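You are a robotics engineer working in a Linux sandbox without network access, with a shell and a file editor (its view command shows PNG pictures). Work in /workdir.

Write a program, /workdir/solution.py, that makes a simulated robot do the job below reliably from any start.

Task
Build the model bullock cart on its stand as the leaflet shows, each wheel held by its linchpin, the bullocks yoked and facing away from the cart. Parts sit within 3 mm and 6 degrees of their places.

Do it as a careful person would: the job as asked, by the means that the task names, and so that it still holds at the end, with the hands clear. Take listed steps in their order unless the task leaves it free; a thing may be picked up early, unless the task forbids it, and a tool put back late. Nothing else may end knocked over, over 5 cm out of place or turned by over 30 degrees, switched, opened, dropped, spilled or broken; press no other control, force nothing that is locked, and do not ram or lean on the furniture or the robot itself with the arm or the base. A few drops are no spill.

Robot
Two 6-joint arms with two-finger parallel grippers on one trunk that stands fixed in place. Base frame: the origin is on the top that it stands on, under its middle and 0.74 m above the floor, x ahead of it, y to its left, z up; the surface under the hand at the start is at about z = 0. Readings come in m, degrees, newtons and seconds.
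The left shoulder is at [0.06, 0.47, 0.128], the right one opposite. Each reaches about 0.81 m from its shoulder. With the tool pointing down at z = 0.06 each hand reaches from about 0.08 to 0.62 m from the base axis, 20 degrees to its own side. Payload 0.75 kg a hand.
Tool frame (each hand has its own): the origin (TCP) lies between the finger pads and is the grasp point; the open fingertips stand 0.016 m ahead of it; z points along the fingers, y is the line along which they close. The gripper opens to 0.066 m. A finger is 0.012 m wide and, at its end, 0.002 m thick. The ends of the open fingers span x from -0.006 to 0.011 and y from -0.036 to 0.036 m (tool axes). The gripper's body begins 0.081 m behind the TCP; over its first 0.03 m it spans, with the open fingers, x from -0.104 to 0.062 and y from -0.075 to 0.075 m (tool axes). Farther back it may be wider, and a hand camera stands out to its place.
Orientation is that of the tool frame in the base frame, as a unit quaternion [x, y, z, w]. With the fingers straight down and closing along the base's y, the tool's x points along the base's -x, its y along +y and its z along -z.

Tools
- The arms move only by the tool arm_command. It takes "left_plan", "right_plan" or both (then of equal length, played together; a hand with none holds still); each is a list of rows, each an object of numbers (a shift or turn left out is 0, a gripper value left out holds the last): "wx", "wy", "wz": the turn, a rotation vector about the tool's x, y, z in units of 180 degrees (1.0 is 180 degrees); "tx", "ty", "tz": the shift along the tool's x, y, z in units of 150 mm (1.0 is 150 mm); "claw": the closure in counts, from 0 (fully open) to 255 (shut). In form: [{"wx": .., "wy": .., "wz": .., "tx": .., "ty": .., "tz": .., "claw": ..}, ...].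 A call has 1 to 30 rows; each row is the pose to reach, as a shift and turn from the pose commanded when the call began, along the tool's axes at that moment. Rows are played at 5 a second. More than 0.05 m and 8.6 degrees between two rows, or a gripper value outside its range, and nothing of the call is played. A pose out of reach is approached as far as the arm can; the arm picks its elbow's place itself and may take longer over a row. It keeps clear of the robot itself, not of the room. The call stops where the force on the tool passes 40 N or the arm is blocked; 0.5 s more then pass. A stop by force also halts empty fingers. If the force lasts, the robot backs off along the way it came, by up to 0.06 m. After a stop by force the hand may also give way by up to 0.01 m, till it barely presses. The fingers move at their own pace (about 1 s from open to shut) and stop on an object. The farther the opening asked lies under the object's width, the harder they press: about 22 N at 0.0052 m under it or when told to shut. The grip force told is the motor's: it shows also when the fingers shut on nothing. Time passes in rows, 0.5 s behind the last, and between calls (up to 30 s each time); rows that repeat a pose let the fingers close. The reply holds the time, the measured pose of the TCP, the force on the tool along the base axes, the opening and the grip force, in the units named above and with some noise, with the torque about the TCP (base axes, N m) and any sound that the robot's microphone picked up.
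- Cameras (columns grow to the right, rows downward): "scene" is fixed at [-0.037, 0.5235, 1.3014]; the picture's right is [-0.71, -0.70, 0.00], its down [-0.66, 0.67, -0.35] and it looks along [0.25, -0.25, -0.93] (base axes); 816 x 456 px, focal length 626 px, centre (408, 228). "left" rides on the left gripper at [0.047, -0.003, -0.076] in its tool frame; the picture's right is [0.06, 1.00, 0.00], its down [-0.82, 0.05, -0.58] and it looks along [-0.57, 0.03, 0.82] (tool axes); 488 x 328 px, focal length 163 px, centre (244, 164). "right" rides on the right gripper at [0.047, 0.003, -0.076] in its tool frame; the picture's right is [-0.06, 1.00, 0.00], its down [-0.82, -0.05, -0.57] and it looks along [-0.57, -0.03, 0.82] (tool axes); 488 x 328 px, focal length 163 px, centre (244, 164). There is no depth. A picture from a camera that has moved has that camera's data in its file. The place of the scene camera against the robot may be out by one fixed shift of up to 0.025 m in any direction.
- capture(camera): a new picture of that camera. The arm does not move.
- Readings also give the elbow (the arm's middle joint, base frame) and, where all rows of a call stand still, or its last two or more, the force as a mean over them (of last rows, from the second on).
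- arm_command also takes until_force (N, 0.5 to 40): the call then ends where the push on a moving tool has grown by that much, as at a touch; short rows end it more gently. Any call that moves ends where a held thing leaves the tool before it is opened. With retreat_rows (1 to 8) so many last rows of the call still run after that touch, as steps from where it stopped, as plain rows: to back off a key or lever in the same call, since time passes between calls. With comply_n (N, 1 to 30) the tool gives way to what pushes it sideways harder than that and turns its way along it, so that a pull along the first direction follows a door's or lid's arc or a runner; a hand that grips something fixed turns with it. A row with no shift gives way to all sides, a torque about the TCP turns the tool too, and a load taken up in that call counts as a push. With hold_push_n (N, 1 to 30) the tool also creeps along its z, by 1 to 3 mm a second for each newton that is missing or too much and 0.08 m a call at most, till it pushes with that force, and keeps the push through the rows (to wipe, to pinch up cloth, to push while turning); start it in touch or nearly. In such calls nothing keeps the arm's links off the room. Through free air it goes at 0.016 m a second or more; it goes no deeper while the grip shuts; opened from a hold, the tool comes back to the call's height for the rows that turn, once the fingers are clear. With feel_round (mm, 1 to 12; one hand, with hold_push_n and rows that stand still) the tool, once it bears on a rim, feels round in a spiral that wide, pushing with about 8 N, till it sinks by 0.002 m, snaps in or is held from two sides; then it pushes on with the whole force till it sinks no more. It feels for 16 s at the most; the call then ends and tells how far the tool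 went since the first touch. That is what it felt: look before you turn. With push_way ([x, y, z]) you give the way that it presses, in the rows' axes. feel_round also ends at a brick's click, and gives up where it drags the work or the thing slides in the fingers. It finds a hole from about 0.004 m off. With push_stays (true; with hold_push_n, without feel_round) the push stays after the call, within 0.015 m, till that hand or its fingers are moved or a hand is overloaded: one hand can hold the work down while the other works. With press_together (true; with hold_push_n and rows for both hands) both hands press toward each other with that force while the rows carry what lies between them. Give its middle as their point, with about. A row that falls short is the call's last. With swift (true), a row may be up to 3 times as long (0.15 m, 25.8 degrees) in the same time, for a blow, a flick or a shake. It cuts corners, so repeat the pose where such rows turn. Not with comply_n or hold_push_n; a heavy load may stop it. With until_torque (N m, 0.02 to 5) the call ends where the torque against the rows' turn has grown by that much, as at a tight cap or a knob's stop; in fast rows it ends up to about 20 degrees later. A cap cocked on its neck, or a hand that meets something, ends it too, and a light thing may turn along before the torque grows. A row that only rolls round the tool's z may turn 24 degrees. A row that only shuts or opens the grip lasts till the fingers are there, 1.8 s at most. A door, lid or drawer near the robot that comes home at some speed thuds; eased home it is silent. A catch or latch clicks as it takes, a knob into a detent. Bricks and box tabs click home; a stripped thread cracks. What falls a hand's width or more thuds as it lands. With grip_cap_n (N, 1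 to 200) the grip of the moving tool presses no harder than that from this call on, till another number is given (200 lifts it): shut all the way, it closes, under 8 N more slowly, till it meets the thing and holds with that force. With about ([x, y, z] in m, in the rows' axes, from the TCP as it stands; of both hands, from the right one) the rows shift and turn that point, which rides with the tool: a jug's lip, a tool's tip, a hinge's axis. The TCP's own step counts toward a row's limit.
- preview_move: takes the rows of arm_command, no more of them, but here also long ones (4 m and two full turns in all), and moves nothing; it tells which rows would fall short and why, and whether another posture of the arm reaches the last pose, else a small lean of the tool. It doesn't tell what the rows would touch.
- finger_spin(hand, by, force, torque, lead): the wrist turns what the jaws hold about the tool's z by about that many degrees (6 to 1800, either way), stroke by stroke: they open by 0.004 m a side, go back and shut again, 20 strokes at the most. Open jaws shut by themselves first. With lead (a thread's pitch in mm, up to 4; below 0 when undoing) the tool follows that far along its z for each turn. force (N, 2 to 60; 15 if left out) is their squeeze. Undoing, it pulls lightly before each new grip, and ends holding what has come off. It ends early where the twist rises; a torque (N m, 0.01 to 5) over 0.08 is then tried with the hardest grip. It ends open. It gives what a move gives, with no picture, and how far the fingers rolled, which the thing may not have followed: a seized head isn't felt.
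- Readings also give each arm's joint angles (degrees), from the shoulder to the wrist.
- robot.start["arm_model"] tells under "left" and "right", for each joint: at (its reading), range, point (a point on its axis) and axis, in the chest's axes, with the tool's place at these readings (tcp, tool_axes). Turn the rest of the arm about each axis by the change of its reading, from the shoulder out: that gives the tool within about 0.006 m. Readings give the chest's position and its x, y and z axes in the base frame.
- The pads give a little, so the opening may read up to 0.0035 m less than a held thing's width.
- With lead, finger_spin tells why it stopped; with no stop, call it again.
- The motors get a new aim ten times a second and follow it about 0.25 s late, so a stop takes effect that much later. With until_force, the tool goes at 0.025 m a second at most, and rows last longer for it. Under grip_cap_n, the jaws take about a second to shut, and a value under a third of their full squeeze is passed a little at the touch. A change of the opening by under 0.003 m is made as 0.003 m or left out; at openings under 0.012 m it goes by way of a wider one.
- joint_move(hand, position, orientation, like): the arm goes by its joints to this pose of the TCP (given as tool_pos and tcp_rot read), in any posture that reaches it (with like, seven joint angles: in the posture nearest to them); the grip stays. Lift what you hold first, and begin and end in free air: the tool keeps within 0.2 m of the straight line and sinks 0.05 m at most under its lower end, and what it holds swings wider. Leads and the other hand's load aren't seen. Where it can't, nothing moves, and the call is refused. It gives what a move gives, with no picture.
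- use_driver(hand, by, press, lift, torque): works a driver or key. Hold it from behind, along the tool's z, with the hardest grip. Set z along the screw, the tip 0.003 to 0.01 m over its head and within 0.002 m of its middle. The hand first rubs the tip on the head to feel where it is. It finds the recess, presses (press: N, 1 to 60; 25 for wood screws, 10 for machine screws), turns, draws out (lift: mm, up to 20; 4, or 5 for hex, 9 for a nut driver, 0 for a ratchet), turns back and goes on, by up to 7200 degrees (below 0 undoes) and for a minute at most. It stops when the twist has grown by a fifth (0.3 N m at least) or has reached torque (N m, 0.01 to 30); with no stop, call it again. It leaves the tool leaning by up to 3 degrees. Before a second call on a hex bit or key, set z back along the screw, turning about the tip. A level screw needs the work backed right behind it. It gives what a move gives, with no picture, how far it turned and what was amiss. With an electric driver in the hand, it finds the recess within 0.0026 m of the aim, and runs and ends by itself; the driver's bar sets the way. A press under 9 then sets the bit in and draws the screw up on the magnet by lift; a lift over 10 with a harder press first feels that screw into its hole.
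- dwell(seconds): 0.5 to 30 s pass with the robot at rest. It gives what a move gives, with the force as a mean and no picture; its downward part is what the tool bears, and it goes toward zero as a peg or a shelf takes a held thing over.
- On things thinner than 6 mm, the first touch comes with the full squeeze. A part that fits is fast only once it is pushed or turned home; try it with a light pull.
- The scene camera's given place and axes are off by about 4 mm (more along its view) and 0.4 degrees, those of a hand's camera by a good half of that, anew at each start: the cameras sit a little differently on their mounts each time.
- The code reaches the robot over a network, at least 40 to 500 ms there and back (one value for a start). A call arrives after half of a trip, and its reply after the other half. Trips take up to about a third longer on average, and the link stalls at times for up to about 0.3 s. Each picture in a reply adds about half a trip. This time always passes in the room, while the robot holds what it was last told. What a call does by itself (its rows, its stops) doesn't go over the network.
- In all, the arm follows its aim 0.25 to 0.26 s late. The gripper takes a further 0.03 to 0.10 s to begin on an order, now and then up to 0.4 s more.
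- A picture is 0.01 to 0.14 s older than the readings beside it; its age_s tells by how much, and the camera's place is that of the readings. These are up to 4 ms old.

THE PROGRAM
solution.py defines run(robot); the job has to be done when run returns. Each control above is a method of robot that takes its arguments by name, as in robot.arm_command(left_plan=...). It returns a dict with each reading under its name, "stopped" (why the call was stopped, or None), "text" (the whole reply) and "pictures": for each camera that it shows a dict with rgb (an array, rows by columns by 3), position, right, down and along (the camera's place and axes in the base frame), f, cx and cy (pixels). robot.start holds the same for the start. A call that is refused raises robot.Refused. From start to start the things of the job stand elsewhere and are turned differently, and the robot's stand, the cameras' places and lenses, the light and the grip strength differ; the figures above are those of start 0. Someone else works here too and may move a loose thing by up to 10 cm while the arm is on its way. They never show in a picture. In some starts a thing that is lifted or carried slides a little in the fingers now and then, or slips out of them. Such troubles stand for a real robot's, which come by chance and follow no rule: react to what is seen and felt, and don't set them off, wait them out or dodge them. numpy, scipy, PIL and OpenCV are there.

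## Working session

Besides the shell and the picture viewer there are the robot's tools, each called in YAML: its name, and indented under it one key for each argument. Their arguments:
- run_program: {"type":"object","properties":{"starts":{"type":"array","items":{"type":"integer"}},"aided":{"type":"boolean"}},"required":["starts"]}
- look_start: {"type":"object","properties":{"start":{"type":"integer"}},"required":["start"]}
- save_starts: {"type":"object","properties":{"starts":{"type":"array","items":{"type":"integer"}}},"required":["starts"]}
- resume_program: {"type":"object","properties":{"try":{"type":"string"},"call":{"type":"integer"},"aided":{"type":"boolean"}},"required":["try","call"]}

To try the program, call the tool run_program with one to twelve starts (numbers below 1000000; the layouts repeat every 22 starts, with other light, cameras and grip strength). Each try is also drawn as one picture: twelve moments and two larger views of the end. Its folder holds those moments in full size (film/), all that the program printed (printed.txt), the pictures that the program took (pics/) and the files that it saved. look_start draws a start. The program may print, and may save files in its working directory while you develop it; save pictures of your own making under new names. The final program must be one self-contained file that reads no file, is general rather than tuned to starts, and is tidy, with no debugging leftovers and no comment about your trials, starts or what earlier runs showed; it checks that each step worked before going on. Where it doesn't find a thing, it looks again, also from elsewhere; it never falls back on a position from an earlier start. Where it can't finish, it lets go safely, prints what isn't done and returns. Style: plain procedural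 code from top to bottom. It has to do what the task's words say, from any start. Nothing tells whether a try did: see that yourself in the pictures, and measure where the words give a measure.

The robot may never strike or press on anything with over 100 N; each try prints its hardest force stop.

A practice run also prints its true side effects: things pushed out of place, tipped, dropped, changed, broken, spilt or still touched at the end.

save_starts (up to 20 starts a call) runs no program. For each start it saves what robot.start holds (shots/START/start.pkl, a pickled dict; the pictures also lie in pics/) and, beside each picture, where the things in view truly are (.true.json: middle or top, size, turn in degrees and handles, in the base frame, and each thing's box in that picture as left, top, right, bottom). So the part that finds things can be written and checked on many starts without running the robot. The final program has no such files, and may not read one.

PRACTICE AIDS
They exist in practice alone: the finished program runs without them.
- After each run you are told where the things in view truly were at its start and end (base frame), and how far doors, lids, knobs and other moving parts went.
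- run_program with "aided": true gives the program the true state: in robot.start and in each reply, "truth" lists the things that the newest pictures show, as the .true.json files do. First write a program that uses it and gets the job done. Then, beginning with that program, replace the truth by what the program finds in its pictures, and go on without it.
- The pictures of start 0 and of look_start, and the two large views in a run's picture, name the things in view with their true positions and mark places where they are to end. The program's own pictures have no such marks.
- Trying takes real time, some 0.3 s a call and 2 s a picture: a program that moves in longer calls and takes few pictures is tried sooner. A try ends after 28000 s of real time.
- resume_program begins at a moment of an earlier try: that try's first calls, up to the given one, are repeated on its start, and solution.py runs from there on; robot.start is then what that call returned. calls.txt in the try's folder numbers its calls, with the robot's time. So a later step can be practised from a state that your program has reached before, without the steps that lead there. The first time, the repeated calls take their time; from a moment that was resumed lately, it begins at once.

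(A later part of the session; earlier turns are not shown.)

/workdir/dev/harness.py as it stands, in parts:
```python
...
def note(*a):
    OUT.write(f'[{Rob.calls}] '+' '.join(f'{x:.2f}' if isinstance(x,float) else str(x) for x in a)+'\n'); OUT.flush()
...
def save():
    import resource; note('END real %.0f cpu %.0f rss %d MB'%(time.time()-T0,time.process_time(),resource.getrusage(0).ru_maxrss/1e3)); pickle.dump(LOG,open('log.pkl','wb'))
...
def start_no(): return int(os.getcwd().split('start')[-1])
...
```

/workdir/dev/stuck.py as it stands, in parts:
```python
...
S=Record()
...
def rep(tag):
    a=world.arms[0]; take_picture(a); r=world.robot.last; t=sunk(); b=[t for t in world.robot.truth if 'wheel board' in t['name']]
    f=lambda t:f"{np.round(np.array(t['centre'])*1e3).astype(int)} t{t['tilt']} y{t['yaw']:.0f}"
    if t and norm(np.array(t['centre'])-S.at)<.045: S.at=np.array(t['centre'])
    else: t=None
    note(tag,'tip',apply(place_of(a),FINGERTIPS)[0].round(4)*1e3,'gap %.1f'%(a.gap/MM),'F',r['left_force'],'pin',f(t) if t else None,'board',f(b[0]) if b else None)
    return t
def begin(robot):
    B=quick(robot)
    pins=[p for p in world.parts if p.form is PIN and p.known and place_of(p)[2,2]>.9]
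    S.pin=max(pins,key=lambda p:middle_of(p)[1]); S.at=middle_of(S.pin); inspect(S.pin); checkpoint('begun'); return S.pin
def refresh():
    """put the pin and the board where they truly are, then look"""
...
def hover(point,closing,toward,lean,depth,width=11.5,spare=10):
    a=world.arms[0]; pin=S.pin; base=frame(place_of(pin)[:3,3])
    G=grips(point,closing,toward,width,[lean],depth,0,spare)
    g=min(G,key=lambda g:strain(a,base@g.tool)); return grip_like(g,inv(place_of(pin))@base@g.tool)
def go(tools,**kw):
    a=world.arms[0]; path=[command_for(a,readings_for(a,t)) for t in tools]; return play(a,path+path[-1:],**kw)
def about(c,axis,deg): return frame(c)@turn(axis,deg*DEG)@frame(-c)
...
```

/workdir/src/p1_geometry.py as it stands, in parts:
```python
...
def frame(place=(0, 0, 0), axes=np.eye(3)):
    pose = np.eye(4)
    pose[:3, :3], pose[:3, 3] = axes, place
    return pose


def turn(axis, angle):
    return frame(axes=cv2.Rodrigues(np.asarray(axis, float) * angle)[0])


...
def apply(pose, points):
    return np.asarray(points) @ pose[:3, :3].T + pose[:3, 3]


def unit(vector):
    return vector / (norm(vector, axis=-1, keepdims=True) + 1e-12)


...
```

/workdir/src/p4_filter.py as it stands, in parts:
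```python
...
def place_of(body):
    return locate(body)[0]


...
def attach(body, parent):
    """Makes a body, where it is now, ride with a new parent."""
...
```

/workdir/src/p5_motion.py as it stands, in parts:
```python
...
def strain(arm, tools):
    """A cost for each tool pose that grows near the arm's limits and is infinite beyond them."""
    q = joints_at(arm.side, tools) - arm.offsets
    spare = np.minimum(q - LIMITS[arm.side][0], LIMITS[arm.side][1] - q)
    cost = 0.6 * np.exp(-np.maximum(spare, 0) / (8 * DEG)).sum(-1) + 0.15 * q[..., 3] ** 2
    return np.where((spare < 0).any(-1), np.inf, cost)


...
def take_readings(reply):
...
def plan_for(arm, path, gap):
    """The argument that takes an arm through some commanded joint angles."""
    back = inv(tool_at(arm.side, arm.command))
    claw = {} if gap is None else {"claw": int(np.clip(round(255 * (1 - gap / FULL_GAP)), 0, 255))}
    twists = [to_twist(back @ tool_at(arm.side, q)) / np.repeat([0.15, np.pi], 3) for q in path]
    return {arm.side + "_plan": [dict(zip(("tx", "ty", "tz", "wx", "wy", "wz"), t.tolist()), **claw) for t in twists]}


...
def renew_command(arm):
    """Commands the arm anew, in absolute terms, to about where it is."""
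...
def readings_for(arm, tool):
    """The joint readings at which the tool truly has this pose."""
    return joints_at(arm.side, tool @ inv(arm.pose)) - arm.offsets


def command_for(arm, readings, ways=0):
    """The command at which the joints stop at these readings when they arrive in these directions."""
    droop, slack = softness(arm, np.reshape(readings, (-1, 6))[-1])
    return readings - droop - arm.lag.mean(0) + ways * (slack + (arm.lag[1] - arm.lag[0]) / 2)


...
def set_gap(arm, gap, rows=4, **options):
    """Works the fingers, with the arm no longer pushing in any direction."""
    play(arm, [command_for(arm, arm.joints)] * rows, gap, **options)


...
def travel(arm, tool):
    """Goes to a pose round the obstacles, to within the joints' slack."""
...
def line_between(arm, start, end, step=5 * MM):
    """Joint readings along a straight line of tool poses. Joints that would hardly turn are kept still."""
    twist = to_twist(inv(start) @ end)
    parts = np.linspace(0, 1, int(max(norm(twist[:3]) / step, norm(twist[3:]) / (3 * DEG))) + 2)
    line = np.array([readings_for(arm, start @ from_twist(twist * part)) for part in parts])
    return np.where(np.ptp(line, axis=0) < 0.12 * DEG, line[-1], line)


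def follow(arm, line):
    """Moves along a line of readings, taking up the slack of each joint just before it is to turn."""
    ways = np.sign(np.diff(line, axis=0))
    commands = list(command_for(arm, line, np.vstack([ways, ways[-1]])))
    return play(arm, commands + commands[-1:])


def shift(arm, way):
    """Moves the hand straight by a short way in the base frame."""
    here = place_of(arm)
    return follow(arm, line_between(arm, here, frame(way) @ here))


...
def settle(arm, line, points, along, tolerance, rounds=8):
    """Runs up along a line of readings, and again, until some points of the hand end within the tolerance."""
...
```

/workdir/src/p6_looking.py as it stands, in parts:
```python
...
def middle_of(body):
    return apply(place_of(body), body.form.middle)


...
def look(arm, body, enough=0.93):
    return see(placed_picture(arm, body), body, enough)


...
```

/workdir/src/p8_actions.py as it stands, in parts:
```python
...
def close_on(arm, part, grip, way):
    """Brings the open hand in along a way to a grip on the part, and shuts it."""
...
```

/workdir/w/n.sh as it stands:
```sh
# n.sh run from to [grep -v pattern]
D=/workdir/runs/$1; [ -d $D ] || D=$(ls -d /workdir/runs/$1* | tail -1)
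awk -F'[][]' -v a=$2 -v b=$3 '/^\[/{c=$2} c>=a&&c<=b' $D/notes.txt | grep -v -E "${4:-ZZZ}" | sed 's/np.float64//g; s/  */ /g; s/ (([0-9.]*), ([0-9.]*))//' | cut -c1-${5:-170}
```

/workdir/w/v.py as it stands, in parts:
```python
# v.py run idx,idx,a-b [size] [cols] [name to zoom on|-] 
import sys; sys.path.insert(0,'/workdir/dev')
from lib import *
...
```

```bash
cd /workdir; cat > solution.py <<'E'
import sys; sys.path.insert(0,'/workdir/dev')
from stuck import *
def axes(sign=1):
    bx=place_of(world.landmarks[1])[:3,0]; bx=bx*np.sign(bx[0])*sign; return np.c_[bx,np.cross(Z,bx),Z]
def scissor(sign=1):
    a=world.arms[0]; pin=S.pin; A=axes(sign)
    def tool(x,z,s,up=0):
        foot=frame(np.r_[middle_of(pin)[:2],.014],A)
        c=np.array([36-x,0,-z]); u=unit(c); ahead=np.cross(Y,u)
        return foot@frame(np.array([(36+x)/2,0,z/2+up])*MM,np.c_[np.cross(s*u,ahead),s*u,ahead])@frame(-TIP*MM),norm(c)*MM
    s=min(SIDES,key=lambda s:strain(a,tool(-12,18,s)[0]))
    set_gap(a,tool(-12,18,s)[1]); travel(a,tool(-12,18,s,28)[0]); look(a,pin)
    settle(a,line_between(a,tool(-12,18,s,25)[0],tool(-12,18,s,3)[0]),FINGERTIPS,1,.7*MM,4); look(a,pin); rep('before')
    rows=[]
    for x,z in [(-12,18)]*3+[p for p in ((-8,18),(-4,18),(0,18.5),(4,18.5),(8,18),(12,16),(15,14),(18,12),(21,10)) for _ in range(3)]:
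        t,g=tool(x,z,s,3); rows+=plan_for(a,[command_for(a,readings_for(a,t))],g)['left_plan']
    r=world.robot.arm_command(left_plan=rows,hold_push_n=15,push_way=(-place_of(a)[2,:3]).tolist()); take_readings(r); note(r['text'][:300]); rep('after'); renew_command(a)
    set_gap(a,.04); shift(a,Z*.04); refresh()
def couple(sign=1):
    a=world.arms[0]; pin=S.pin; A=axes(sign)
    grip=hover((0,0,24),A[:,0],-Z,0,8,11.5,6)
    close_on(a,pin,grip,Z*28*MM); here=place_of(a); c=np.r_[middle_of(pin)[:2],.014]+A[:,0]*.003
    go([frame(Z*x*.00006)@about(c,A[:,1],x)@here for x in np.linspace(0,45,7)[1:]],gap=None); rep('tilted')
    set_gap(a,.024); a.held=None; attach(pin,None); shift(a,-place_of(a)[:3,2]*.035); t=rep('left')
    for k in range(3):
        th=t['tilt']*DEG
        if t['tilt']>80: break
        foot=np.r_[np.array(t['centre'])[:2],.014]-A[:,0]*5.8*MM*np.sin(th)
        x=22*np.sin(th)+.5
        def tool(up): return frame(foot+A[:,0]*x*MM+Z*up*MM,np.c_[-A[:,0],A[:,1],-Z])@frame(-TIP*MM)
        set_gap(a,.006); travel(a,tool(45)); settle(a,line_between(a,tool(45),tool(28)),FINGERTIPS,1,.7*MM,4); rep('over')
        r=world.robot.arm_command(left_plan=[dict()]*20,hold_push_n=20); take_readings(r); note(r['text'][:200]); rep('pressed'); renew_command(a)
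        shift(a,Z*.03); set_gap(a,.03); t=rep('up')
def main(robot):
    begin(robot)
    try: (scissor if start_no()<22 else couple)()
    except Setback as e: note('SETBACK',e); refresh()
def run(robot):
  try: main(robot)
  finally: save()
E
```

```text
(no output)
```

run_program:
  starts: [21,14,43,36]
  aided: true

```text
start 21: the program ran to its end; ended at 51 s after 32 calls; force stops 1, the hardest at 40 N; side effects: none; picture: runs/032_start21/film.png
truly, at the start (base frame, m): cart stand middle [0.306, 0.183, 0.04], turned -90.0 degrees; cart wheel middle [0.405, 0.525, 0.044], turned 0.0 degrees; brass linchpin middle [0.221, 0.52, 0.02], turned 51.0 degrees; cart side rail middle [0.377, -0.121, 0.026], turned -92.0 degrees; cart wheel middle [0.405, 0.45, 0.044], turned 0.0 degrees; brass linchpin middle [0.193, 0.476, 0.006], turned -12.0 degrees; cart side rail middle [0.374, -0.176, 0.026], turned -92.0 degrees; white toy bullock middle [0.394, 0.37, 0.047], turned -90.0 degrees; black toy bullock middle [0.378, -0.062, 0.047], turned -92.0 degrees; cart bed middle [0.316, 0.006, 0.035], turned -92.0 degrees; cart yoke middle [0.227, -0.12, 0.027], turned -92.0 degrees; green peg doll middle [0.251, 0.627, 0.021], turned -111.0 degrees; cart body board middle [0.309, -0.074, 0.011], turned -92.0 degrees; green cloth middle [0.388, -0.278, 0.024], its own corners [[0.388, -0.267, 0.001], [0.304, -0.326, 0.002], [0.439, -0.246, 0.033], [0.515, -0.295, 0.001]], 17% lying open; cart leaflet middle [0.605, 0.209, 0.133], turned -90.0 degrees; yellow plug middle [0.259, -0.392, 0.02], turned -90.0 degrees
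truly, at the end (base frame, m): cart stand middle [0.306, 0.183, 0.04], turned -90.0 degrees; cart wheel middle [0.406, 0.526, 0.044], turned 0.0 degrees; brass linchpin middle [0.222, 0.522, 0.02], turned 53.0 degrees; cart side rail middle [0.377, -0.121, 0.026], turned -92.0 degrees; cart wheel middle [0.405, 0.451, 0.044], turned 0.0 degrees; brass linchpin middle [0.193, 0.476, 0.006], turned -12.0 degrees; cart side rail middle [0.374, -0.176, 0.026], turned -92.0 degrees; white toy bullock middle [0.394, 0.371, 0.047], turned -91.0 degrees; black toy bullock middle [0.378, -0.062, 0.047], turned -92.0 degrees; cart bed middle [0.316, 0.006, 0.035], turned -92.0 degrees; cart yoke middle [0.227, -0.12, 0.027], turned -92.0 degrees; cart wheel board middle [0.346, 0.451, 0.007], turned -90.0 degrees; yellow plug middle [0.259, -0.434, 0.02], turned -90.0 degrees; yellow plug middle [0.259, -0.392, 0.02], turned -90.0 degrees; green plug middle [0.259, -0.476, 0.02], turned -90.0 degrees; green plug middle [0.259, -0.518, 0.02], turned -90.0 degrees

start 14: the program ran to its end; ended at 47 s after 32 calls; force stops 1, the hardest at 40 N; side effects: none; picture: runs/032_start14/film.png
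truly, at the start (base frame, m): cart stand middle [0.327, 0.197, 0.04], turned -91.0 degrees; cart wheel middle [0.393, 0.521, 0.044], turned 1.0 degrees; brass linchpin middle [0.236, 0.608, 0.006], turned -137.0 degrees; cart side rail middle [0.403, -0.085, 0.026], turned -88.0 degrees; cart wheel middle [0.394, 0.446, 0.044], turned 1.0 degrees; brass linchpin middle [0.217, 0.465, 0.02], turned 97.0 degrees; cart side rail middle [0.406, -0.14, 0.026], turned -88.0 degrees; white toy bullock middle [0.384, 0.366, 0.047], turned -89.0 degrees; black toy bullock middle [0.401, -0.025, 0.047], turned -88.0 degrees; cart bed middle [0.333, 0.037, 0.035], turned -88.0 degrees; cart yoke middle [0.254, -0.096, 0.027], turned -88.0 degrees; green peg doll middle [0.254, 0.395, 0.025], turned -89.0 degrees; cart body board middle [0.332, -0.043, 0.011], turned -88.0 degrees; green cloth middle [0.388, -0.278, 0.024], its own corners [[0.388, -0.267, 0.001], [0.304, -0.326, 0.002], [0.439, -0.246, 0.033], [0.515, -0.295, 0.001]], 17% lying open; cart leaflet middle [0.61, 0.19, 0.133], turned -90.0 degrees; cart wheel board middle [0.334, 0.445, 0.007], turned -89.0 degrees
truly, at the end (base frame, m): cart stand middle [0.327, 0.197, 0.04], turned -91.0 degrees; cart wheel middle [0.395, 0.521, 0.044], turned 6.0 degrees; brass linchpin middle [0.236, 0.608, 0.006], turned -137.0 degrees; cart side rail middle [0.403, -0.085, 0.026], turned -88.0 degrees; cart wheel middle [0.396, 0.446, 0.044], turned 1.0 degrees; brass linchpin middle [0.219, 0.465, 0.02], turned 96.0 degrees; cart side rail middle [0.406, -0.14, 0.026], turned -88.0 degrees; white toy bullock middle [0.386, 0.366, 0.047], turned -89.0 degrees; black toy bullock middle [0.401, -0.025, 0.047], turned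 -88.0 degrees; cart bed middle [0.333, 0.037, 0.035], turned -88.0 degrees; cart yoke middle [0.254, -0.096, 0.027], turned -88.0 degrees; green peg doll middle [0.257, 0.394, 0.025], turned -89.0 degrees; cart wheel board middle [0.336, 0.445, 0.007], turned -89.0 degrees; yellow plug middle [0.259, -0.434, 0.02], turned -90.0 degrees; yellow plug middle [0.259, -0.392, 0.02], turned -90.0 degrees; green plug middle [0.259, -0.476, 0.02], turned -90.0 degrees

start 43: the program ran to its end; ended at 99 s after 66 calls; force stops 3, the hardest at 50 N; side effects: none; picture: runs/032_start43/film.png
truly, at the start (base frame, m): cart stand middle [0.306, 0.183, 0.04], turned -90.0 degrees; cart wheel middle [0.405, 0.525, 0.044], turned 0.0 degrees; brass linchpin middle [0.221, 0.52, 0.02], turned 51.0 degrees; cart side rail middle [0.377, -0.122, 0.026], turned -92.0 degrees; cart wheel middle [0.405, 0.45, 0.044], turned 0.0 degrees; brass linchpin middle [0.193, 0.476, 0.006], turned -12.0 degrees; cart side rail middle [0.374, -0.177, 0.026], turned -92.0 degrees; white toy bullock middle [0.394, 0.37, 0.047], turned -90.0 degrees; black toy bullock middle [0.378, -0.062, 0.047], turned -92.0 degrees; cart bed middle [0.316, 0.006, 0.035], turned -92.0 degrees; cart yoke middle [0.227, -0.12, 0.027], turned -92.0 degrees; green peg doll middle [0.251, 0.627, 0.021], turned -111.0 degrees; cart body board middle [0.308, -0.074, 0.011], turned -92.0 degrees; green cloth middle [0.388, -0.278, 0.024], its own corners [[0.387, -0.268, 0.001], [0.304, -0.326, 0.002], [0.439, -0.246, 0.033], [0.515, -0.295, 0.001]], 17% lying open; cart leaflet middle [0.606, 0.209, 0.133], turned -90.0 degrees; yellow plug middle [0.259, -0.392, 0.02], turned -90.0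 degrees
truly, at the end (base frame, m): cart stand middle [0.306, 0.183, 0.04], turned -90.0 degrees; cart wheel middle [0.406, 0.519, 0.044], turned -161.0 degrees; brass linchpin middle [0.221, 0.508, 0.02], turned 53.0 degrees; cart side rail middle [0.377, -0.122, 0.026], turned -92.0 degrees; cart wheel middle [0.409, 0.444, 0.044], turned 2.0 degrees; brass linchpin middle [0.193, 0.476, 0.006], turned -12.0 degrees; cart side rail middle [0.374, -0.177, 0.026], turned -92.0 degrees; white toy bullock middle [0.4, 0.365, 0.047], turned -88.0 degrees; black toy bullock middle [0.378, -0.062, 0.047], turned -92.0 degrees; cart bed middle [0.316, 0.006, 0.035], turned -92.0 degrees; cart yoke middle [0.227, -0.12, 0.027], turned -92.0 degrees; green peg doll middle [0.251, 0.627, 0.021], turned -111.0 degrees; cart wheel board middle [0.349, 0.442, 0.007], turned -88.0 degrees; yellow plug middle [0.259, -0.434, 0.02], turned -90.0 degrees; yellow plug middle [0.259, -0.392, 0.02], turned -90.0 degrees; green plug middle [0.259, -0.476, 0.02], turned -90.0 degrees

start 36: the program ran to its end; ended at 115 s after 71 calls; force stops 3, the hardest at 45 N; side effects: none; picture: runs/032_start36/film.png
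truly, at the start (base frame, m): cart stand middle [0.327, 0.197, 0.04], turned -91.0 degrees; cart wheel middle [0.393, 0.521, 0.044], turned 1.0 degrees; cart side rail middle [0.403, -0.085, 0.026], turned -88.0 degrees; cart wheel middle [0.394, 0.446, 0.044], turned 1.0 degrees; brass linchpin middle [0.217, 0.465, 0.02], turned 97.0 degrees; cart side rail middle [0.406, -0.14, 0.026], turned -88.0 degrees; white toy bullock middle [0.384, 0.366, 0.047], turned -89.0 degrees; black toy bullock middle [0.401, -0.025, 0.047], turned -88.0 degrees; cart bed middle [0.333, 0.037, 0.035], turned -88.0 degrees; cart yoke middle [0.254, -0.096, 0.027], turned -88.0 degrees; green peg doll middle [0.254, 0.395, 0.025], turned -89.0 degrees; cart body board middle [0.332, -0.043, 0.011], turned -88.0 degrees; green cloth middle [0.388, -0.278, 0.024], its own corners [[0.388, -0.267, 0.001], [0.304, -0.326, 0.002], [0.439, -0.246, 0.033], [0.515, -0.295, 0.001]], 17% lying open; cart leaflet middle [0.61, 0.19, 0.133], turned -90.0 degrees; yellow plug middle [0.259, -0.392, 0.02], turned -90.0 degrees; cart wheel board middle [0.334, 0.445, 0.007], turned -89.0 degrees
truly, at the end (base frame, m): cart stand middle [0.327, 0.197, 0.04], turned -91.0 degrees; cart wheel middle [0.397, 0.514, 0.044], turned 3.0 degrees; brass linchpin middle [0.236, 0.608, 0.006], turned -137.0 degrees; cart side rail middle [0.403, -0.085, 0.026], turned -88.0 degrees; cart wheel middle [0.403, 0.44, 0.044], turned 5.0 degrees; brass linchpin middle [0.226, 0.449, 0.02], turned 100.0 degrees; cart side rail middle [0.406, -0.14, 0.026], turned -88.0 degrees; white toy bullock middle [0.398, 0.358, 0.047], turned -86.0 degrees; black toy bullock middle [0.401, -0.025, 0.047], turned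 -88.0 degrees; cart bed middle [0.333, 0.037, 0.035], turned -88.0 degrees; cart yoke middle [0.254, -0.096, 0.027], turned -88.0 degrees; green peg doll middle [0.267, 0.381, 0.025], turned -92.0 degrees; cart wheel board middle [0.343, 0.435, 0.007], turned -86.0 degrees; yellow plug middle [0.259, -0.434, 0.02], turned -90.0 degrees; yellow plug middle [0.259, -0.392, 0.02], turned -90.0 degrees; green plug middle [0.259, -0.476, 0.02], turned -90.0 degrees
```

```bash
cd /workdir; for s in 21 14 43 36; do sh w/n.sh 032_start$s 0 999 'settle|views| pic|^left|^right|^chest' 250; done
```

```text
[18] CHECKPOINT 18 begun real 15
[24] before tip [237.1 518. 25.8] gap 51.0 F [2.0, -0.8, 5.2] pin [221 520 20] t0 y51 board [345 450 7] t0 y-90
[25] !! arm_command stopped in row 10 (left hand): the force on the tool passed its limit at 40 N (the readings are from after the stop); the commanded pose is now the measured one t: 42.2 left joints allow a turn about the tool's z of: [70.0, -270.0
[25] t: 42.2
[26] after tip [242.2 518.1 24.4] gap 42.6 F [4.3, -0.2, 10.7] pin [222 520 20] t11 y51 board [345 450 7] t0 y-90
[30] refresh tip [241. 516.8 65.1] gap 39.9 F [0.9, -0.3, -6.4] pin [222 522 20] t23 y53 board [346 451 7] t0 y-90
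[32] END real 28 cpu 7 rss 330 MB
[18] CHECKPOINT 18 begun real 15
[24] before tip [227.7 464.6 25.9] gap 51.2 F [0.7, -0.4, 3.5] pin [217 465 20] t0 y97 board [334 445 7] t0 y-89
[25] !! arm_command stopped in row 10 (left hand): the force on the tool passed its limit at 40 N (the readings are from after the stop); the commanded pose is now the measured one t: 38.3 left joints allow a turn about the tool's z of: [80.0, -260.0
[25] t: 38.3
r
[26] after tip [231.6 464.5 23.8] gap 42.8 F [3.3, 0.1, 3.4] pin [219 465 20] t6 y97 board [335 445 7] t0 y-89
[30] refresh tip [231.6 464.2 64.9] gap 40.3 F [0.0, 0.5, -6.9] pin [219 465 20] t16 y97 board [336 445 7] t0 y-89
[32] END real 28 cpu 7 rss 324 MB
[18] CHECKPOINT 18 begun real 14
[28] at grip [-0.19 -0.71 -0.38 0.18 -0.28 2.05]
[29] gap 10.70 11.50
[31] tilted tip [227.2 516.8 23. ] gap 13.5 F [-5.4, -1.1, 6.9] pin [226 519 20] t23 y53 board [348 449 7] t0 y-90
[34] left tip [250.1 515.9 50.2] gap 24.4 F [-7.7, -0.5, 1.0] pin [226 518 20] t21 y53 board [348 448 7] t0 y-90
[38] over tip [232.3 518.6 42. ] gap 4.9 F [0.2, 1.7, 5.4] pin [226 518 20] t21 y53 board [348 448 7] t0 y-90
[39] !! arm_command stopped in row 14 (left hand): the force on the tool passed its limit at 41 N (the readings are from after the stop); the commanded pose is now the measured one t: 64.5 left joints allow a turn about the tool's z of: [150.0, -190.
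[39] t: 64.5
[40] pressed tip [231.5 521.7 13.6] gap 4.9 F [-3.1, -0.1, 5.1] pin [220 507 20] t1 y53 board [349 441 7] t0 y-88
[44] up tip [231.3 520.1 43.1] gap 30.0 F [1.8, 0.2, 0.5] pin [220 506 20] t1 y53 board [349 441 7] t0 y-88
[49] over tip [221. 505.7 41.6] gap 6.0 F [1.6, 0.6, 5.1] pin [220 506 20] t1 y53 board [349 441 7] t0 y-88
[50] !! arm_command stopped in row 4 (left hand): the force on the tool passed its limit at 45 N (the readings are from after the stop); the commanded pose is now the measured one t: 79.3 left joints allow a turn about the tool's z of: [160.0, -190.0
[50] t: 79.3
[51] pressed tip [224.3 506.4 37.3] gap 6.0 F [-4.0, -0.1, 0.2] pin [220 506 20] t2 y53 board [349 441 7] t0 y-88
[55] up tip [224.8 506.2 67.3] gap 30.0 F [-0.7, -1.3, 1.4] pin [220 508 20] t1 y53 board [349 442 7] t0 y-88
[60] over tip [220.9 507.8 41.4] gap 5.9 F [1.1, -0.1, 4.3] pin [220 508 20] t1 y53 board [349 442 7] t0 y-88
[61] !! arm_command stopped in row 4 (left hand): the force on the tool passed its limit at 50 N (the readings are from after the stop); the commanded pose is now the measured one t: 94.1 left joints allow a turn about the tool's z of: [160.0, -190.0
[61] t: 94.1
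[62] pressed tip [223.9 508.7 37.2] gap 5.9 F [-1.3, 1.6, 0.2] pin [221 508 20] t3 y53 board [349 442 7] t0 y-88
[66] up tip [223.9 508.2 67.3] gap 29.9 F [2.8, -0.4, 1.0] pin [221 508 20] t2 y53 board [349 442 7] t0 y-88
[66] END real 51 cpu 6 rss 293 MB
[18] CHECKPOINT 18 begun real 15
[28] at grip [-0.32 0.34 -0.58 0.05 0.11 -0.78]
[29] gap 10.60 11.50
[30] !! arm_command stopped in row 7 (left hand): the held thing left the tool; the commanded pose is now the measured one t: 52.7 left joints allow a turn about the tool's z of: [80.0, -260.0] stopped in row 7 (left hand): the held thing left the to
[32] tilted tip [219.3 466.4 21. ] gap 0.0 F [1.4, -0.5, -0.5] pin [225 450 20] t7 y100 board [341 436 7] t0 y-86
[35] left tip [241.3 467.5 47.7] gap 23.9 F [-4.9, -0.2, -1.2] pin [224 450 20] t1 y100 board [341 436 7] t0 y-86
[39] over tip [224.9 449.7 42. ] gap 6.1 F [1.4, -1.4, 5.5] pin [224 450 20] t1 y100 board [341 436 7] t0 y-86
[40] !! arm_command stopped in row 4 (left hand): the force on the tool passed its limit at 45 N (the readings are from after the stop); the commanded pose is now the measured one t: 68.1 left joints allow a turn about the tool's z of: [180.0, -160.0
[40] t: 68.1
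[41] pressed tip [228.2 449.3 39.3] gap 6.1 F [0.1, -0.7, 0.4] pin [224 450 20] t3 y100 board [341 436 7] t0 y-86
[45] up tip [227.9 448.7 70.1] gap 30.0 F [-0.9, 0.2, -0.9] pin [224 450 20] t2 y100 board [341 436 7] t0 y-86
[52] over tip [224.4 449.5 42.8] gap 6.1 F [0.5, -2.5, 4.2] pin [224 450 20] t2 y100 board [341 436 7] t0 y-86
[53] !! arm_command stopped in row 4 (left hand): the force on the tool passed its limit at 40 N (the readings are from after the stop); the commanded pose is now the measured one t: 89.0 left joints allow a turn about the tool's z of: [180.0, -160.0
[53] t: 89.0
[54] pressed tip [228.4 449. 39.2] gap 5.9 F [3.9, -0.9, -1.4] pin [226 449 20] t4 y100 board [342 436 7] t0 y-86
[58] up tip [229.6 450.8 68.8] gap 30.0 F [-1.6, -1.2, -1.1] pin [226 449 20] t1 y100 board [342 436 7] t0 y-86
[65] over tip [227.2 448.2 41.7] gap 6.1 F [1.5, 0.2, 5.0] pin [226 449 20] t1 y100 board [342 436 7] t0 y-86
[66] !! arm_command stopped in row 4 (left hand): the force on the tool passed its limit at 42 N (the readings are from after the stop); the commanded pose is now the measured one t: 109.8 left joints allow a turn about the tool's z of: [180.0, -160.
[66] t: 109.8
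[67] pressed tip [230.8 449. 39.2] gap 5.9 F [-0.7, -0.3, -3.4] pin [226 449 20] t3 y100 board [343 436 7] t0 y-86
[71] up tip [228.6 449.2 70. ] gap 30.0 F [5.0, -2.0, 2.7] pin [226 449 20] t1 y100 board [343 435 7] t0 y-86
[71] END real 54 cpu 7 rss 314 MB
```

```bash
cd /workdir; cat > solution.py <<'E'
import sys; sys.path.insert(0,'/workdir/dev')
from stuck import *
def axes(sign=1):
    bx=place_of(world.landmarks[1])[:3,0]; bx=bx*np.sign(bx[0])*sign; return np.c_[bx,np.cross(Z,bx),Z]
def scissor(sign=1,push=10):
    a=world.arms[0]; pin=S.pin; A=axes(sign); u=apply(turn(Y,22*DEG),X); ahead=np.cross(Y,u)
    def tool(g,s,up=0):
        foot=frame(np.r_[middle_of(pin)[:2],.014],A)
        return foot@frame((40*X+up*Z-u*g/2)*MM,np.c_[np.cross(s*u,ahead),s*u,ahead])@frame(-TIP*MM)
    s=min(SIDES,key=lambda s:strain(a,tool(56,s)))
    set_gap(a,.056); travel(a,tool(56,s,28)); look(a,pin)
    settle(a,line_between(a,tool(56,s,25),tool(56,s,3)),FINGERTIPS,1,.7*MM,4); look(a,pin); rep('before')
    for gaps in ((56,52,48,44),(44,40,36),(36,32,28,24)):
        rows=[dict(ty=s*(gaps[0]-g)/2/150,claw=round(255*(1-g/66))) for g in gaps for _ in range(4)]
        r=world.robot.arm_command(left_plan=rows,hold_push_n=push,push_way=(-place_of(a)[2,:3]).tolist()); take_readings(r); rep(f'after {gaps[-1]}')
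    renew_command(a)
    shift(a,Z*.04); set_gap(a,.04); refresh()
def main(robot):
    begin(robot)
    try: scissor(-1 if start_no()%22==8 else 1)
    except Setback as e: note('SETBACK',e); refresh()
def run(robot):
  try: main(robot)
  finally: save()
E
```

```text
(no output)
```

run_program:
  starts: [21,14,8]
  aided: true

```text
start 21: the program ran to its end; ended at 61 s after 38 calls; force stops 3, the hardest at 40 N; side effects: none; picture: runs/033_start21/film.png
truly, at the start (base frame, m): cart stand middle [0.306, 0.183, 0.04], turned -90.0 degrees; cart wheel middle [0.405, 0.525, 0.044], turned 0.0 degrees; brass linchpin middle [0.221, 0.52, 0.02], turned 51.0 degrees; cart side rail middle [0.377, -0.121, 0.026], turned -92.0 degrees; cart wheel middle [0.405, 0.45, 0.044], turned 0.0 degrees; brass linchpin middle [0.193, 0.476, 0.006], turned -12.0 degrees; cart side rail middle [0.374, -0.176, 0.026], turned -92.0 degrees; white toy bullock middle [0.394, 0.37, 0.047], turned -90.0 degrees; black toy bullock middle [0.378, -0.062, 0.047], turned -92.0 degrees; cart bed middle [0.316, 0.006, 0.035], turned -92.0 degrees; cart yoke middle [0.227, -0.12, 0.027], turned -92.0 degrees; green peg doll middle [0.251, 0.627, 0.021], turned -111.0 degrees; cart body board middle [0.309, -0.074, 0.011], turned -92.0 degrees; green cloth middle [0.388, -0.278, 0.024], its own corners [[0.388, -0.267, 0.001], [0.304, -0.326, 0.002], [0.439, -0.246, 0.033], [0.515, -0.295, 0.001]], 17% lying open; cart leaflet middle [0.605, 0.209, 0.133], turned -90.0 degrees; yellow plug middle [0.259, -0.392, 0.02], turned -90.0 degrees
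truly, at the end (base frame, m): cart stand middle [0.306, 0.183, 0.04], turned -90.0 degrees; cart wheel middle [0.412, 0.523, 0.044], turned 119.0 degrees; brass linchpin middle [0.228, 0.523, 0.02], turned 52.0 degrees; cart side rail middle [0.377, -0.121, 0.026], turned -92.0 degrees; cart wheel middle [0.41, 0.448, 0.044], turned -1.0 degrees; brass linchpin middle [0.193, 0.476, 0.006], turned -12.0 degrees; cart side rail middle [0.374, -0.176, 0.026], turned -92.0 degrees; white toy bullock middle [0.398, 0.369, 0.047], turned -91.0 degrees; black toy bullock middle [0.378, -0.062, 0.047], turned -92.0 degrees; cart bed middle [0.316, 0.006, 0.035], turned -92.0 degrees; cart yoke middle [0.227, -0.12, 0.027], turned -92.0 degrees; cart wheel board middle [0.351, 0.45, 0.007], turned -91.0 degrees; yellow plug middle [0.259, -0.434, 0.02], turned -90.0 degrees; yellow plug middle [0.259, -0.392, 0.02], turned -90.0 degrees; green plug middle [0.259, -0.476, 0.02], turned -90.0 degrees; green plug middle [0.259, -0.518, 0.02], turned -90.0 degrees

start 14: the program ran to its end; ended at 51 s after 36 calls; force stops 3, the hardest at 40 N; side effects: none; picture: runs/033_start14/film.png
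truly, at the start (base frame, m): cart stand middle [0.327, 0.197, 0.04], turned -91.0 degrees; cart wheel middle [0.393, 0.521, 0.044], turned 1.0 degrees; brass linchpin middle [0.236, 0.608, 0.006], turned -137.0 degrees; cart side rail middle [0.403, -0.085, 0.026], turned -88.0 degrees; cart wheel middle [0.394, 0.446, 0.044], turned 1.0 degrees; brass linchpin middle [0.217, 0.465, 0.02], turned 97.0 degrees; cart side rail middle [0.406, -0.14, 0.026], turned -88.0 degrees; white toy bullock middle [0.384, 0.366, 0.047], turned -89.0 degrees; black toy bullock middle [0.401, -0.025, 0.047], turned -88.0 degrees; cart bed middle [0.333, 0.037, 0.035], turned -88.0 degrees; cart yoke middle [0.254, -0.096, 0.027], turned -88.0 degrees; green peg doll middle [0.254, 0.395, 0.025], turned -89.0 degrees; cart body board middle [0.332, -0.043, 0.011], turned -88.0 degrees; green cloth middle [0.388, -0.278, 0.024], its own corners [[0.388, -0.267, 0.001], [0.304, -0.326, 0.002], [0.439, -0.246, 0.033], [0.515, -0.295, 0.001]], 17% lying open; cart leaflet middle [0.61, 0.19, 0.133], turned -90.0 degrees; cart wheel board middle [0.334, 0.445, 0.007], turned -89.0 degrees
truly, at the end (base frame, m): cart stand middle [0.327, 0.197, 0.04], turned -91.0 degrees; cart wheel middle [0.399, 0.52, 0.044], turned 3.0 degrees; brass linchpin middle [0.236, 0.608, 0.006], turned -137.0 degrees; cart side rail middle [0.403, -0.085, 0.026], turned -88.0 degrees; cart wheel middle [0.4, 0.445, 0.044], turned 1.0 degrees; brass linchpin middle [0.222, 0.463, 0.02], turned 85.0 degrees; cart side rail middle [0.406, -0.14, 0.026], turned -88.0 degrees; white toy bullock middle [0.39, 0.365, 0.047], turned -89.0 degrees; black toy bullock middle [0.401, -0.025, 0.047], turned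 -88.0 degrees; cart bed middle [0.333, 0.037, 0.035], turned -88.0 degrees; cart yoke middle [0.254, -0.096, 0.027], turned -88.0 degrees; green peg doll middle [0.261, 0.393, 0.025], turned -89.0 degrees; cart wheel board middle [0.34, 0.444, 0.007], turned -89.0 degrees; yellow plug middle [0.259, -0.434, 0.02], turned -90.0 degrees; yellow plug middle [0.259, -0.392, 0.02], turned -90.0 degrees; green plug middle [0.259, -0.476, 0.02], turned -90.0 degrees

start 8: the program ran to its end; ended at 64 s after 38 calls; force stops 2, the hardest at 45 N; side effects: none; picture: runs/033_start8/film.png
truly, at the start (base frame, m): cart stand middle [0.313, 0.203, 0.04], turned -95.0 degrees; cart wheel middle [0.397, 0.523, 0.044], turned 1.0 degrees; brass linchpin middle [0.31, 0.524, 0.02], turned -15.0 degrees; cart side rail middle [0.4, -0.089, 0.026], turned -84.0 degrees; cart wheel middle [0.399, 0.448, 0.044], turned 1.0 degrees; brass linchpin middle [0.258, 0.465, 0.023], turned -89.0 degrees; cart side rail middle [0.406, -0.144, 0.026], turned -84.0 degrees; white toy bullock middle [0.39, 0.368, 0.047], turned -89.0 degrees; black toy bullock middle [0.393, -0.03, 0.047], turned -84.0 degrees; cart bed middle [0.322, 0.028, 0.035], turned -84.0 degrees; cart yoke middle [0.252, -0.11, 0.027], turned -84.0 degrees; green peg doll middle [0.382, 0.611, 0.021], turned -102.0 degrees; cart body board middle [0.326, -0.052, 0.011], turned -84.0 degrees; green cloth middle [0.388, -0.278, 0.024], its own corners [[0.388, -0.267, 0.001], [0.304, -0.326, 0.002], [0.439, -0.246, 0.033], [0.515, -0.295, 0.001]], 17% lying open; cart leaflet middle [0.603, 0.141, 0.133], turned -90.0 degrees; cart wheel board middle [0.339, 0.447, 0.007], turned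 -89.0 degrees
truly, at the end (base frame, m): cart stand middle [0.313, 0.203, 0.04], turned -95.0 degrees; cart wheel middle [0.397, 0.522, 0.044], turned 1.0 degrees; brass linchpin middle [0.308, 0.524, 0.02], turned -5.0 degrees; cart side rail middle [0.4, -0.089, 0.026], turned -84.0 degrees; cart wheel middle [0.399, 0.448, 0.044], turned 1.0 degrees; cart side rail middle [0.406, -0.144, 0.026], turned -84.0 degrees; white toy bullock middle [0.39, 0.368, 0.047], turned -89.0 degrees; black toy bullock middle [0.393, -0.03, 0.047], turned -84.0 degrees; cart bed middle [0.322, 0.028, 0.035], turned -84.0 degrees; cart yoke middle [0.252, -0.11, 0.027], turned -84.0 degrees; green peg doll middle [0.382, 0.611, 0.021], turned -102.0 degrees; cart wheel board middle [0.339, 0.446, 0.007], turned -89.0 degrees; white plug middle [0.259, 0.704, 0.02], turned -90.0 degrees; yellow plug middle [0.259, -0.434, 0.02], turned -90.0 degrees; yellow plug middle [0.259, -0.392, 0.02], turned -90.0 degrees; green plug middle [0.259, -0.476, 0.02], turned -90.0 degrees
```

```bash
cd /workdir; for s in 21 14 8; do sh w/n.sh 033_start$s 0 999 'settle|views| pic|^left|^right|^chest' 190; done
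```

```text
[18] CHECKPOINT 18 begun real 14
[26] before tip [238.9 517.7 27.3] gap 56.1 F [0.3, 0.1, 4.3] pin [221 520 20] t0 y51 board [345 450 7] t0 y-90
[27] !! arm_command stopped in row 10 (left hand): the force on the tool passed its limit at 40 N (the readings are from after the stop); the commanded pose is now the measured one t: 47.5 l
[28] after 44 tip [240.8 517.3 24.6] gap 47.9 F [-1.2, -0.3, 1.9] pin [221 520 20] t0 y51 board [345 450 7] t0 y-90
[29] !! arm_command stopped in row 4 (left hand): the force on the tool passed its limit at 40 N (the readings are from after the stop); the commanded pose is now the measured one t: 49.4 le
[30] after 36 tip [242.1 517.6 23.7] gap 43.7 F [3.4, 0.8, 4.4] pin [223 522 20] t3 y51 board [346 450 7] t0 y-90
[31] !! arm_command stopped in row 8 (left hand): the force on the tool passed its limit at 40 N (the readings are from after the stop); the commanded pose is now the measured one t: 52.1 le
[32] after 24 tip [242.6 518.6 21.1] gap 31.5 F [2.1, 0.6, 17.9] pin [228 523 20] t11 y50 board [350 450 7] t0 y-91
[36] refresh tip [242.4 519.1 60.4] gap 40.1 F [2.8, 0.4, 1.7] pin [228 523 20] t21 y52 board [351 450 7] t0 y-91
[38] END real 32 cpu 7 rss 336 MB
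[18] CHECKPOINT 18 begun real 14
[24] before tip [229.2 465.1 27.4] gap 56.1 F [1.2, -0.5, 5.4] pin [217 465 20] t0 y97 board [334 445 7] t0 y-89
[25] !! arm_command stopped in row 10 (left hand): the force on the tool passed its limit at 40 N (the readings are from after the stop); the commanded pose is now the measured one t: 38.0 l
[26] after 44 tip [231.6 464.9 24. ] gap 47.7 F [1.1, -0.1, 4.3] pin [218 465 20] t1 y85 board [334 445 7] t0 y-89
[27] !! arm_command stopped in row 8 (left hand): the force on the tool passed its limit at 40 N (the readings are from after the stop); the commanded pose is now the measured one t: 40.5 le
[28] after 36 tip [232.1 465.2 22.3] gap 40.3 F [-3.4, -0.4, 2.9] pin [220 464 20] t11 y85 board [336 444 7] t0 y-89
[29] !! arm_command stopped in row 5 (left hand): the force on the tool passed its limit at 40 N (the readings are from after the stop); the commanded pose is now the measured one t: 43.0 le
[30] after 24 tip [231.1 464.5 21.3] gap 34.7 F [2.1, -0.9, 4.2] pin [223 463 20] t12 y85 board [340 443 7] t0 y-89
[34] refresh tip [231.5 464.1 62.2] gap 40.6 F [0.3, -0.2, 0.5] pin [221 463 20] t20 y85 board [340 444 7] t0 y-89
[36] END real 31 cpu 7 rss 321 MB
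[18] CHECKPOINT 18 begun real 15
[26] before tip [308.4 521.7 27.9] gap 56.0 F [1.5, -0.4, 5.7] pin [310 524 20] t2 y-15 board [339 447 7] t0 y-89
[27] !! arm_command stopped in row 15 (left hand): the force on the tool passed its limit at 45 N (the readings are from after the stop); the commanded pose is now the measured one t: 47.4 l
[28] after 44 tip [310.2 522.5 23.2] gap 44.1 F [-0.8, 0.7, 1.4] pin [310 524 20] t3 y-15 board [339 447 7] t0 y-89
[29] !! arm_command stopped in row 10 (left hand): the force on the tool passed its limit at 40 N (the readings are from after the stop); the commanded pose is now the measured one t: 50.5 l
[30] after 36 tip [315.3 523.6 22.4] gap 38.2 F [0.2, -0.5, -2.4] pin [310 524 20] t3 y-15 board [339 447 7] t0 y-89
[32] after 24 tip [316.5 525.5 19.5] gap 23.6 F [5.6, 2.1, 4.1] pin [308 523 20] t20 y-5 board [339 446 7] t0 y-89
[36] refresh tip [316.7 525.2 60.2] gap 40.1 F [-0.1, -0.1, -1.7] pin [308 524 20] t20 y-5 board [339 446 7] t0 y-89
[38] END real 32 cpu 7 rss 342 MB
```

```bash
cd /workdir
cat > solution.py <<'E'
import sys; sys.path.insert(0,'/workdir/dev')
from stuck import *
def axes(sign=1):
    bx=place_of(world.landmarks[1])[:3,0]; bx=bx*np.sign(bx[0])*sign; return np.c_[bx,np.cross(Z,bx),Z]
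def scissor(sign=1,push=7):
    a=world.arms[0]; pin=S.pin; A=axes(sign); u=apply(turn(Y,22*DEG),X); ahead=np.cross(Y,u)
    def tool(g,s,up=0):
        foot=frame(np.r_[middle_of(pin)[:2],.014],A)
        return foot@frame((40*X+up*Z-u*g/2)*MM,np.c_[np.cross(s*u,ahead),s*u,ahead])@frame(-TIP*MM)
    s=min(SIDES,key=lambda s:strain(a,tool(56,s)))
    set_gap(a,.056); travel(a,tool(56,s,28)); look(a,pin)
    settle(a,line_between(a,tool(56,s,25),tool(56,s,3)),FINGERTIPS,1,.7*MM,4); look(a,pin); note('est',middle_of(pin)/MM); rep('before')
    fw=A[:,0]@place_of(a)[:3,:3]
    for gaps in ((56,52,48,44),(44,40,36),(36,32,28,24)):
        rows=[dict(zip(('tx','ty','tz'),(fw*(gaps[0]-g)/2/150).tolist()),claw=round(255*(1-g/66))) for g in gaps for _ in range(5)]
        r=world.robot.arm_command(left_plan=rows,hold_push_n=push,push_way=(-place_of(a)[2,:3]).tolist()); take_readings(r); rep(f'after {gaps[-1]}')
    renew_command(a)
    shift(a,Z*.04); set_gap(a,.04); refresh()
def fork(sign=1,lean=40):
    a=world.arms[0]; pin=S.pin; A=axes(sign); R=(turn(Y,lean*DEG)@turn(Y,np.pi))[:3,:3]
    def tool(x,z): return foot@frame(np.array([x,0,z])*MM,R)@frame(-np.array([-1.4,0,15.7])*MM)
    foot=frame(np.r_[middle_of(pin)[:2],.014],A)
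    set_gap(a,.0075); travel(a,tool(-16,45)); look(a,pin); foot=frame(np.r_[middle_of(pin)[:2],.014],A)
    settle(a,line_between(a,tool(-16,40),tool(-14,22)),FINGERTIPS,1,.7*MM,4); look(a,pin); note('est',middle_of(pin)/MM); rep('before')
    for k in range(1,9):
        x,z=-14+3.2*k,22-1.6*k
        follow(a,line_between(a,place_of(a),tool(x,z),2*MM)); rep(f'at {x:.0f} {z:.0f}')
    shift(a,Z*.04); set_gap(a,.04); refresh()
def main(robot):
    begin(robot)
    try: (scissor if start_no()<22 else fork)(-1 if start_no()%22==8 else 1)
    except Setback as e: note('SETBACK',e); refresh()
def run(robot):
  try: main(robot)
  finally: save()
E
```

```text
(no output)
```

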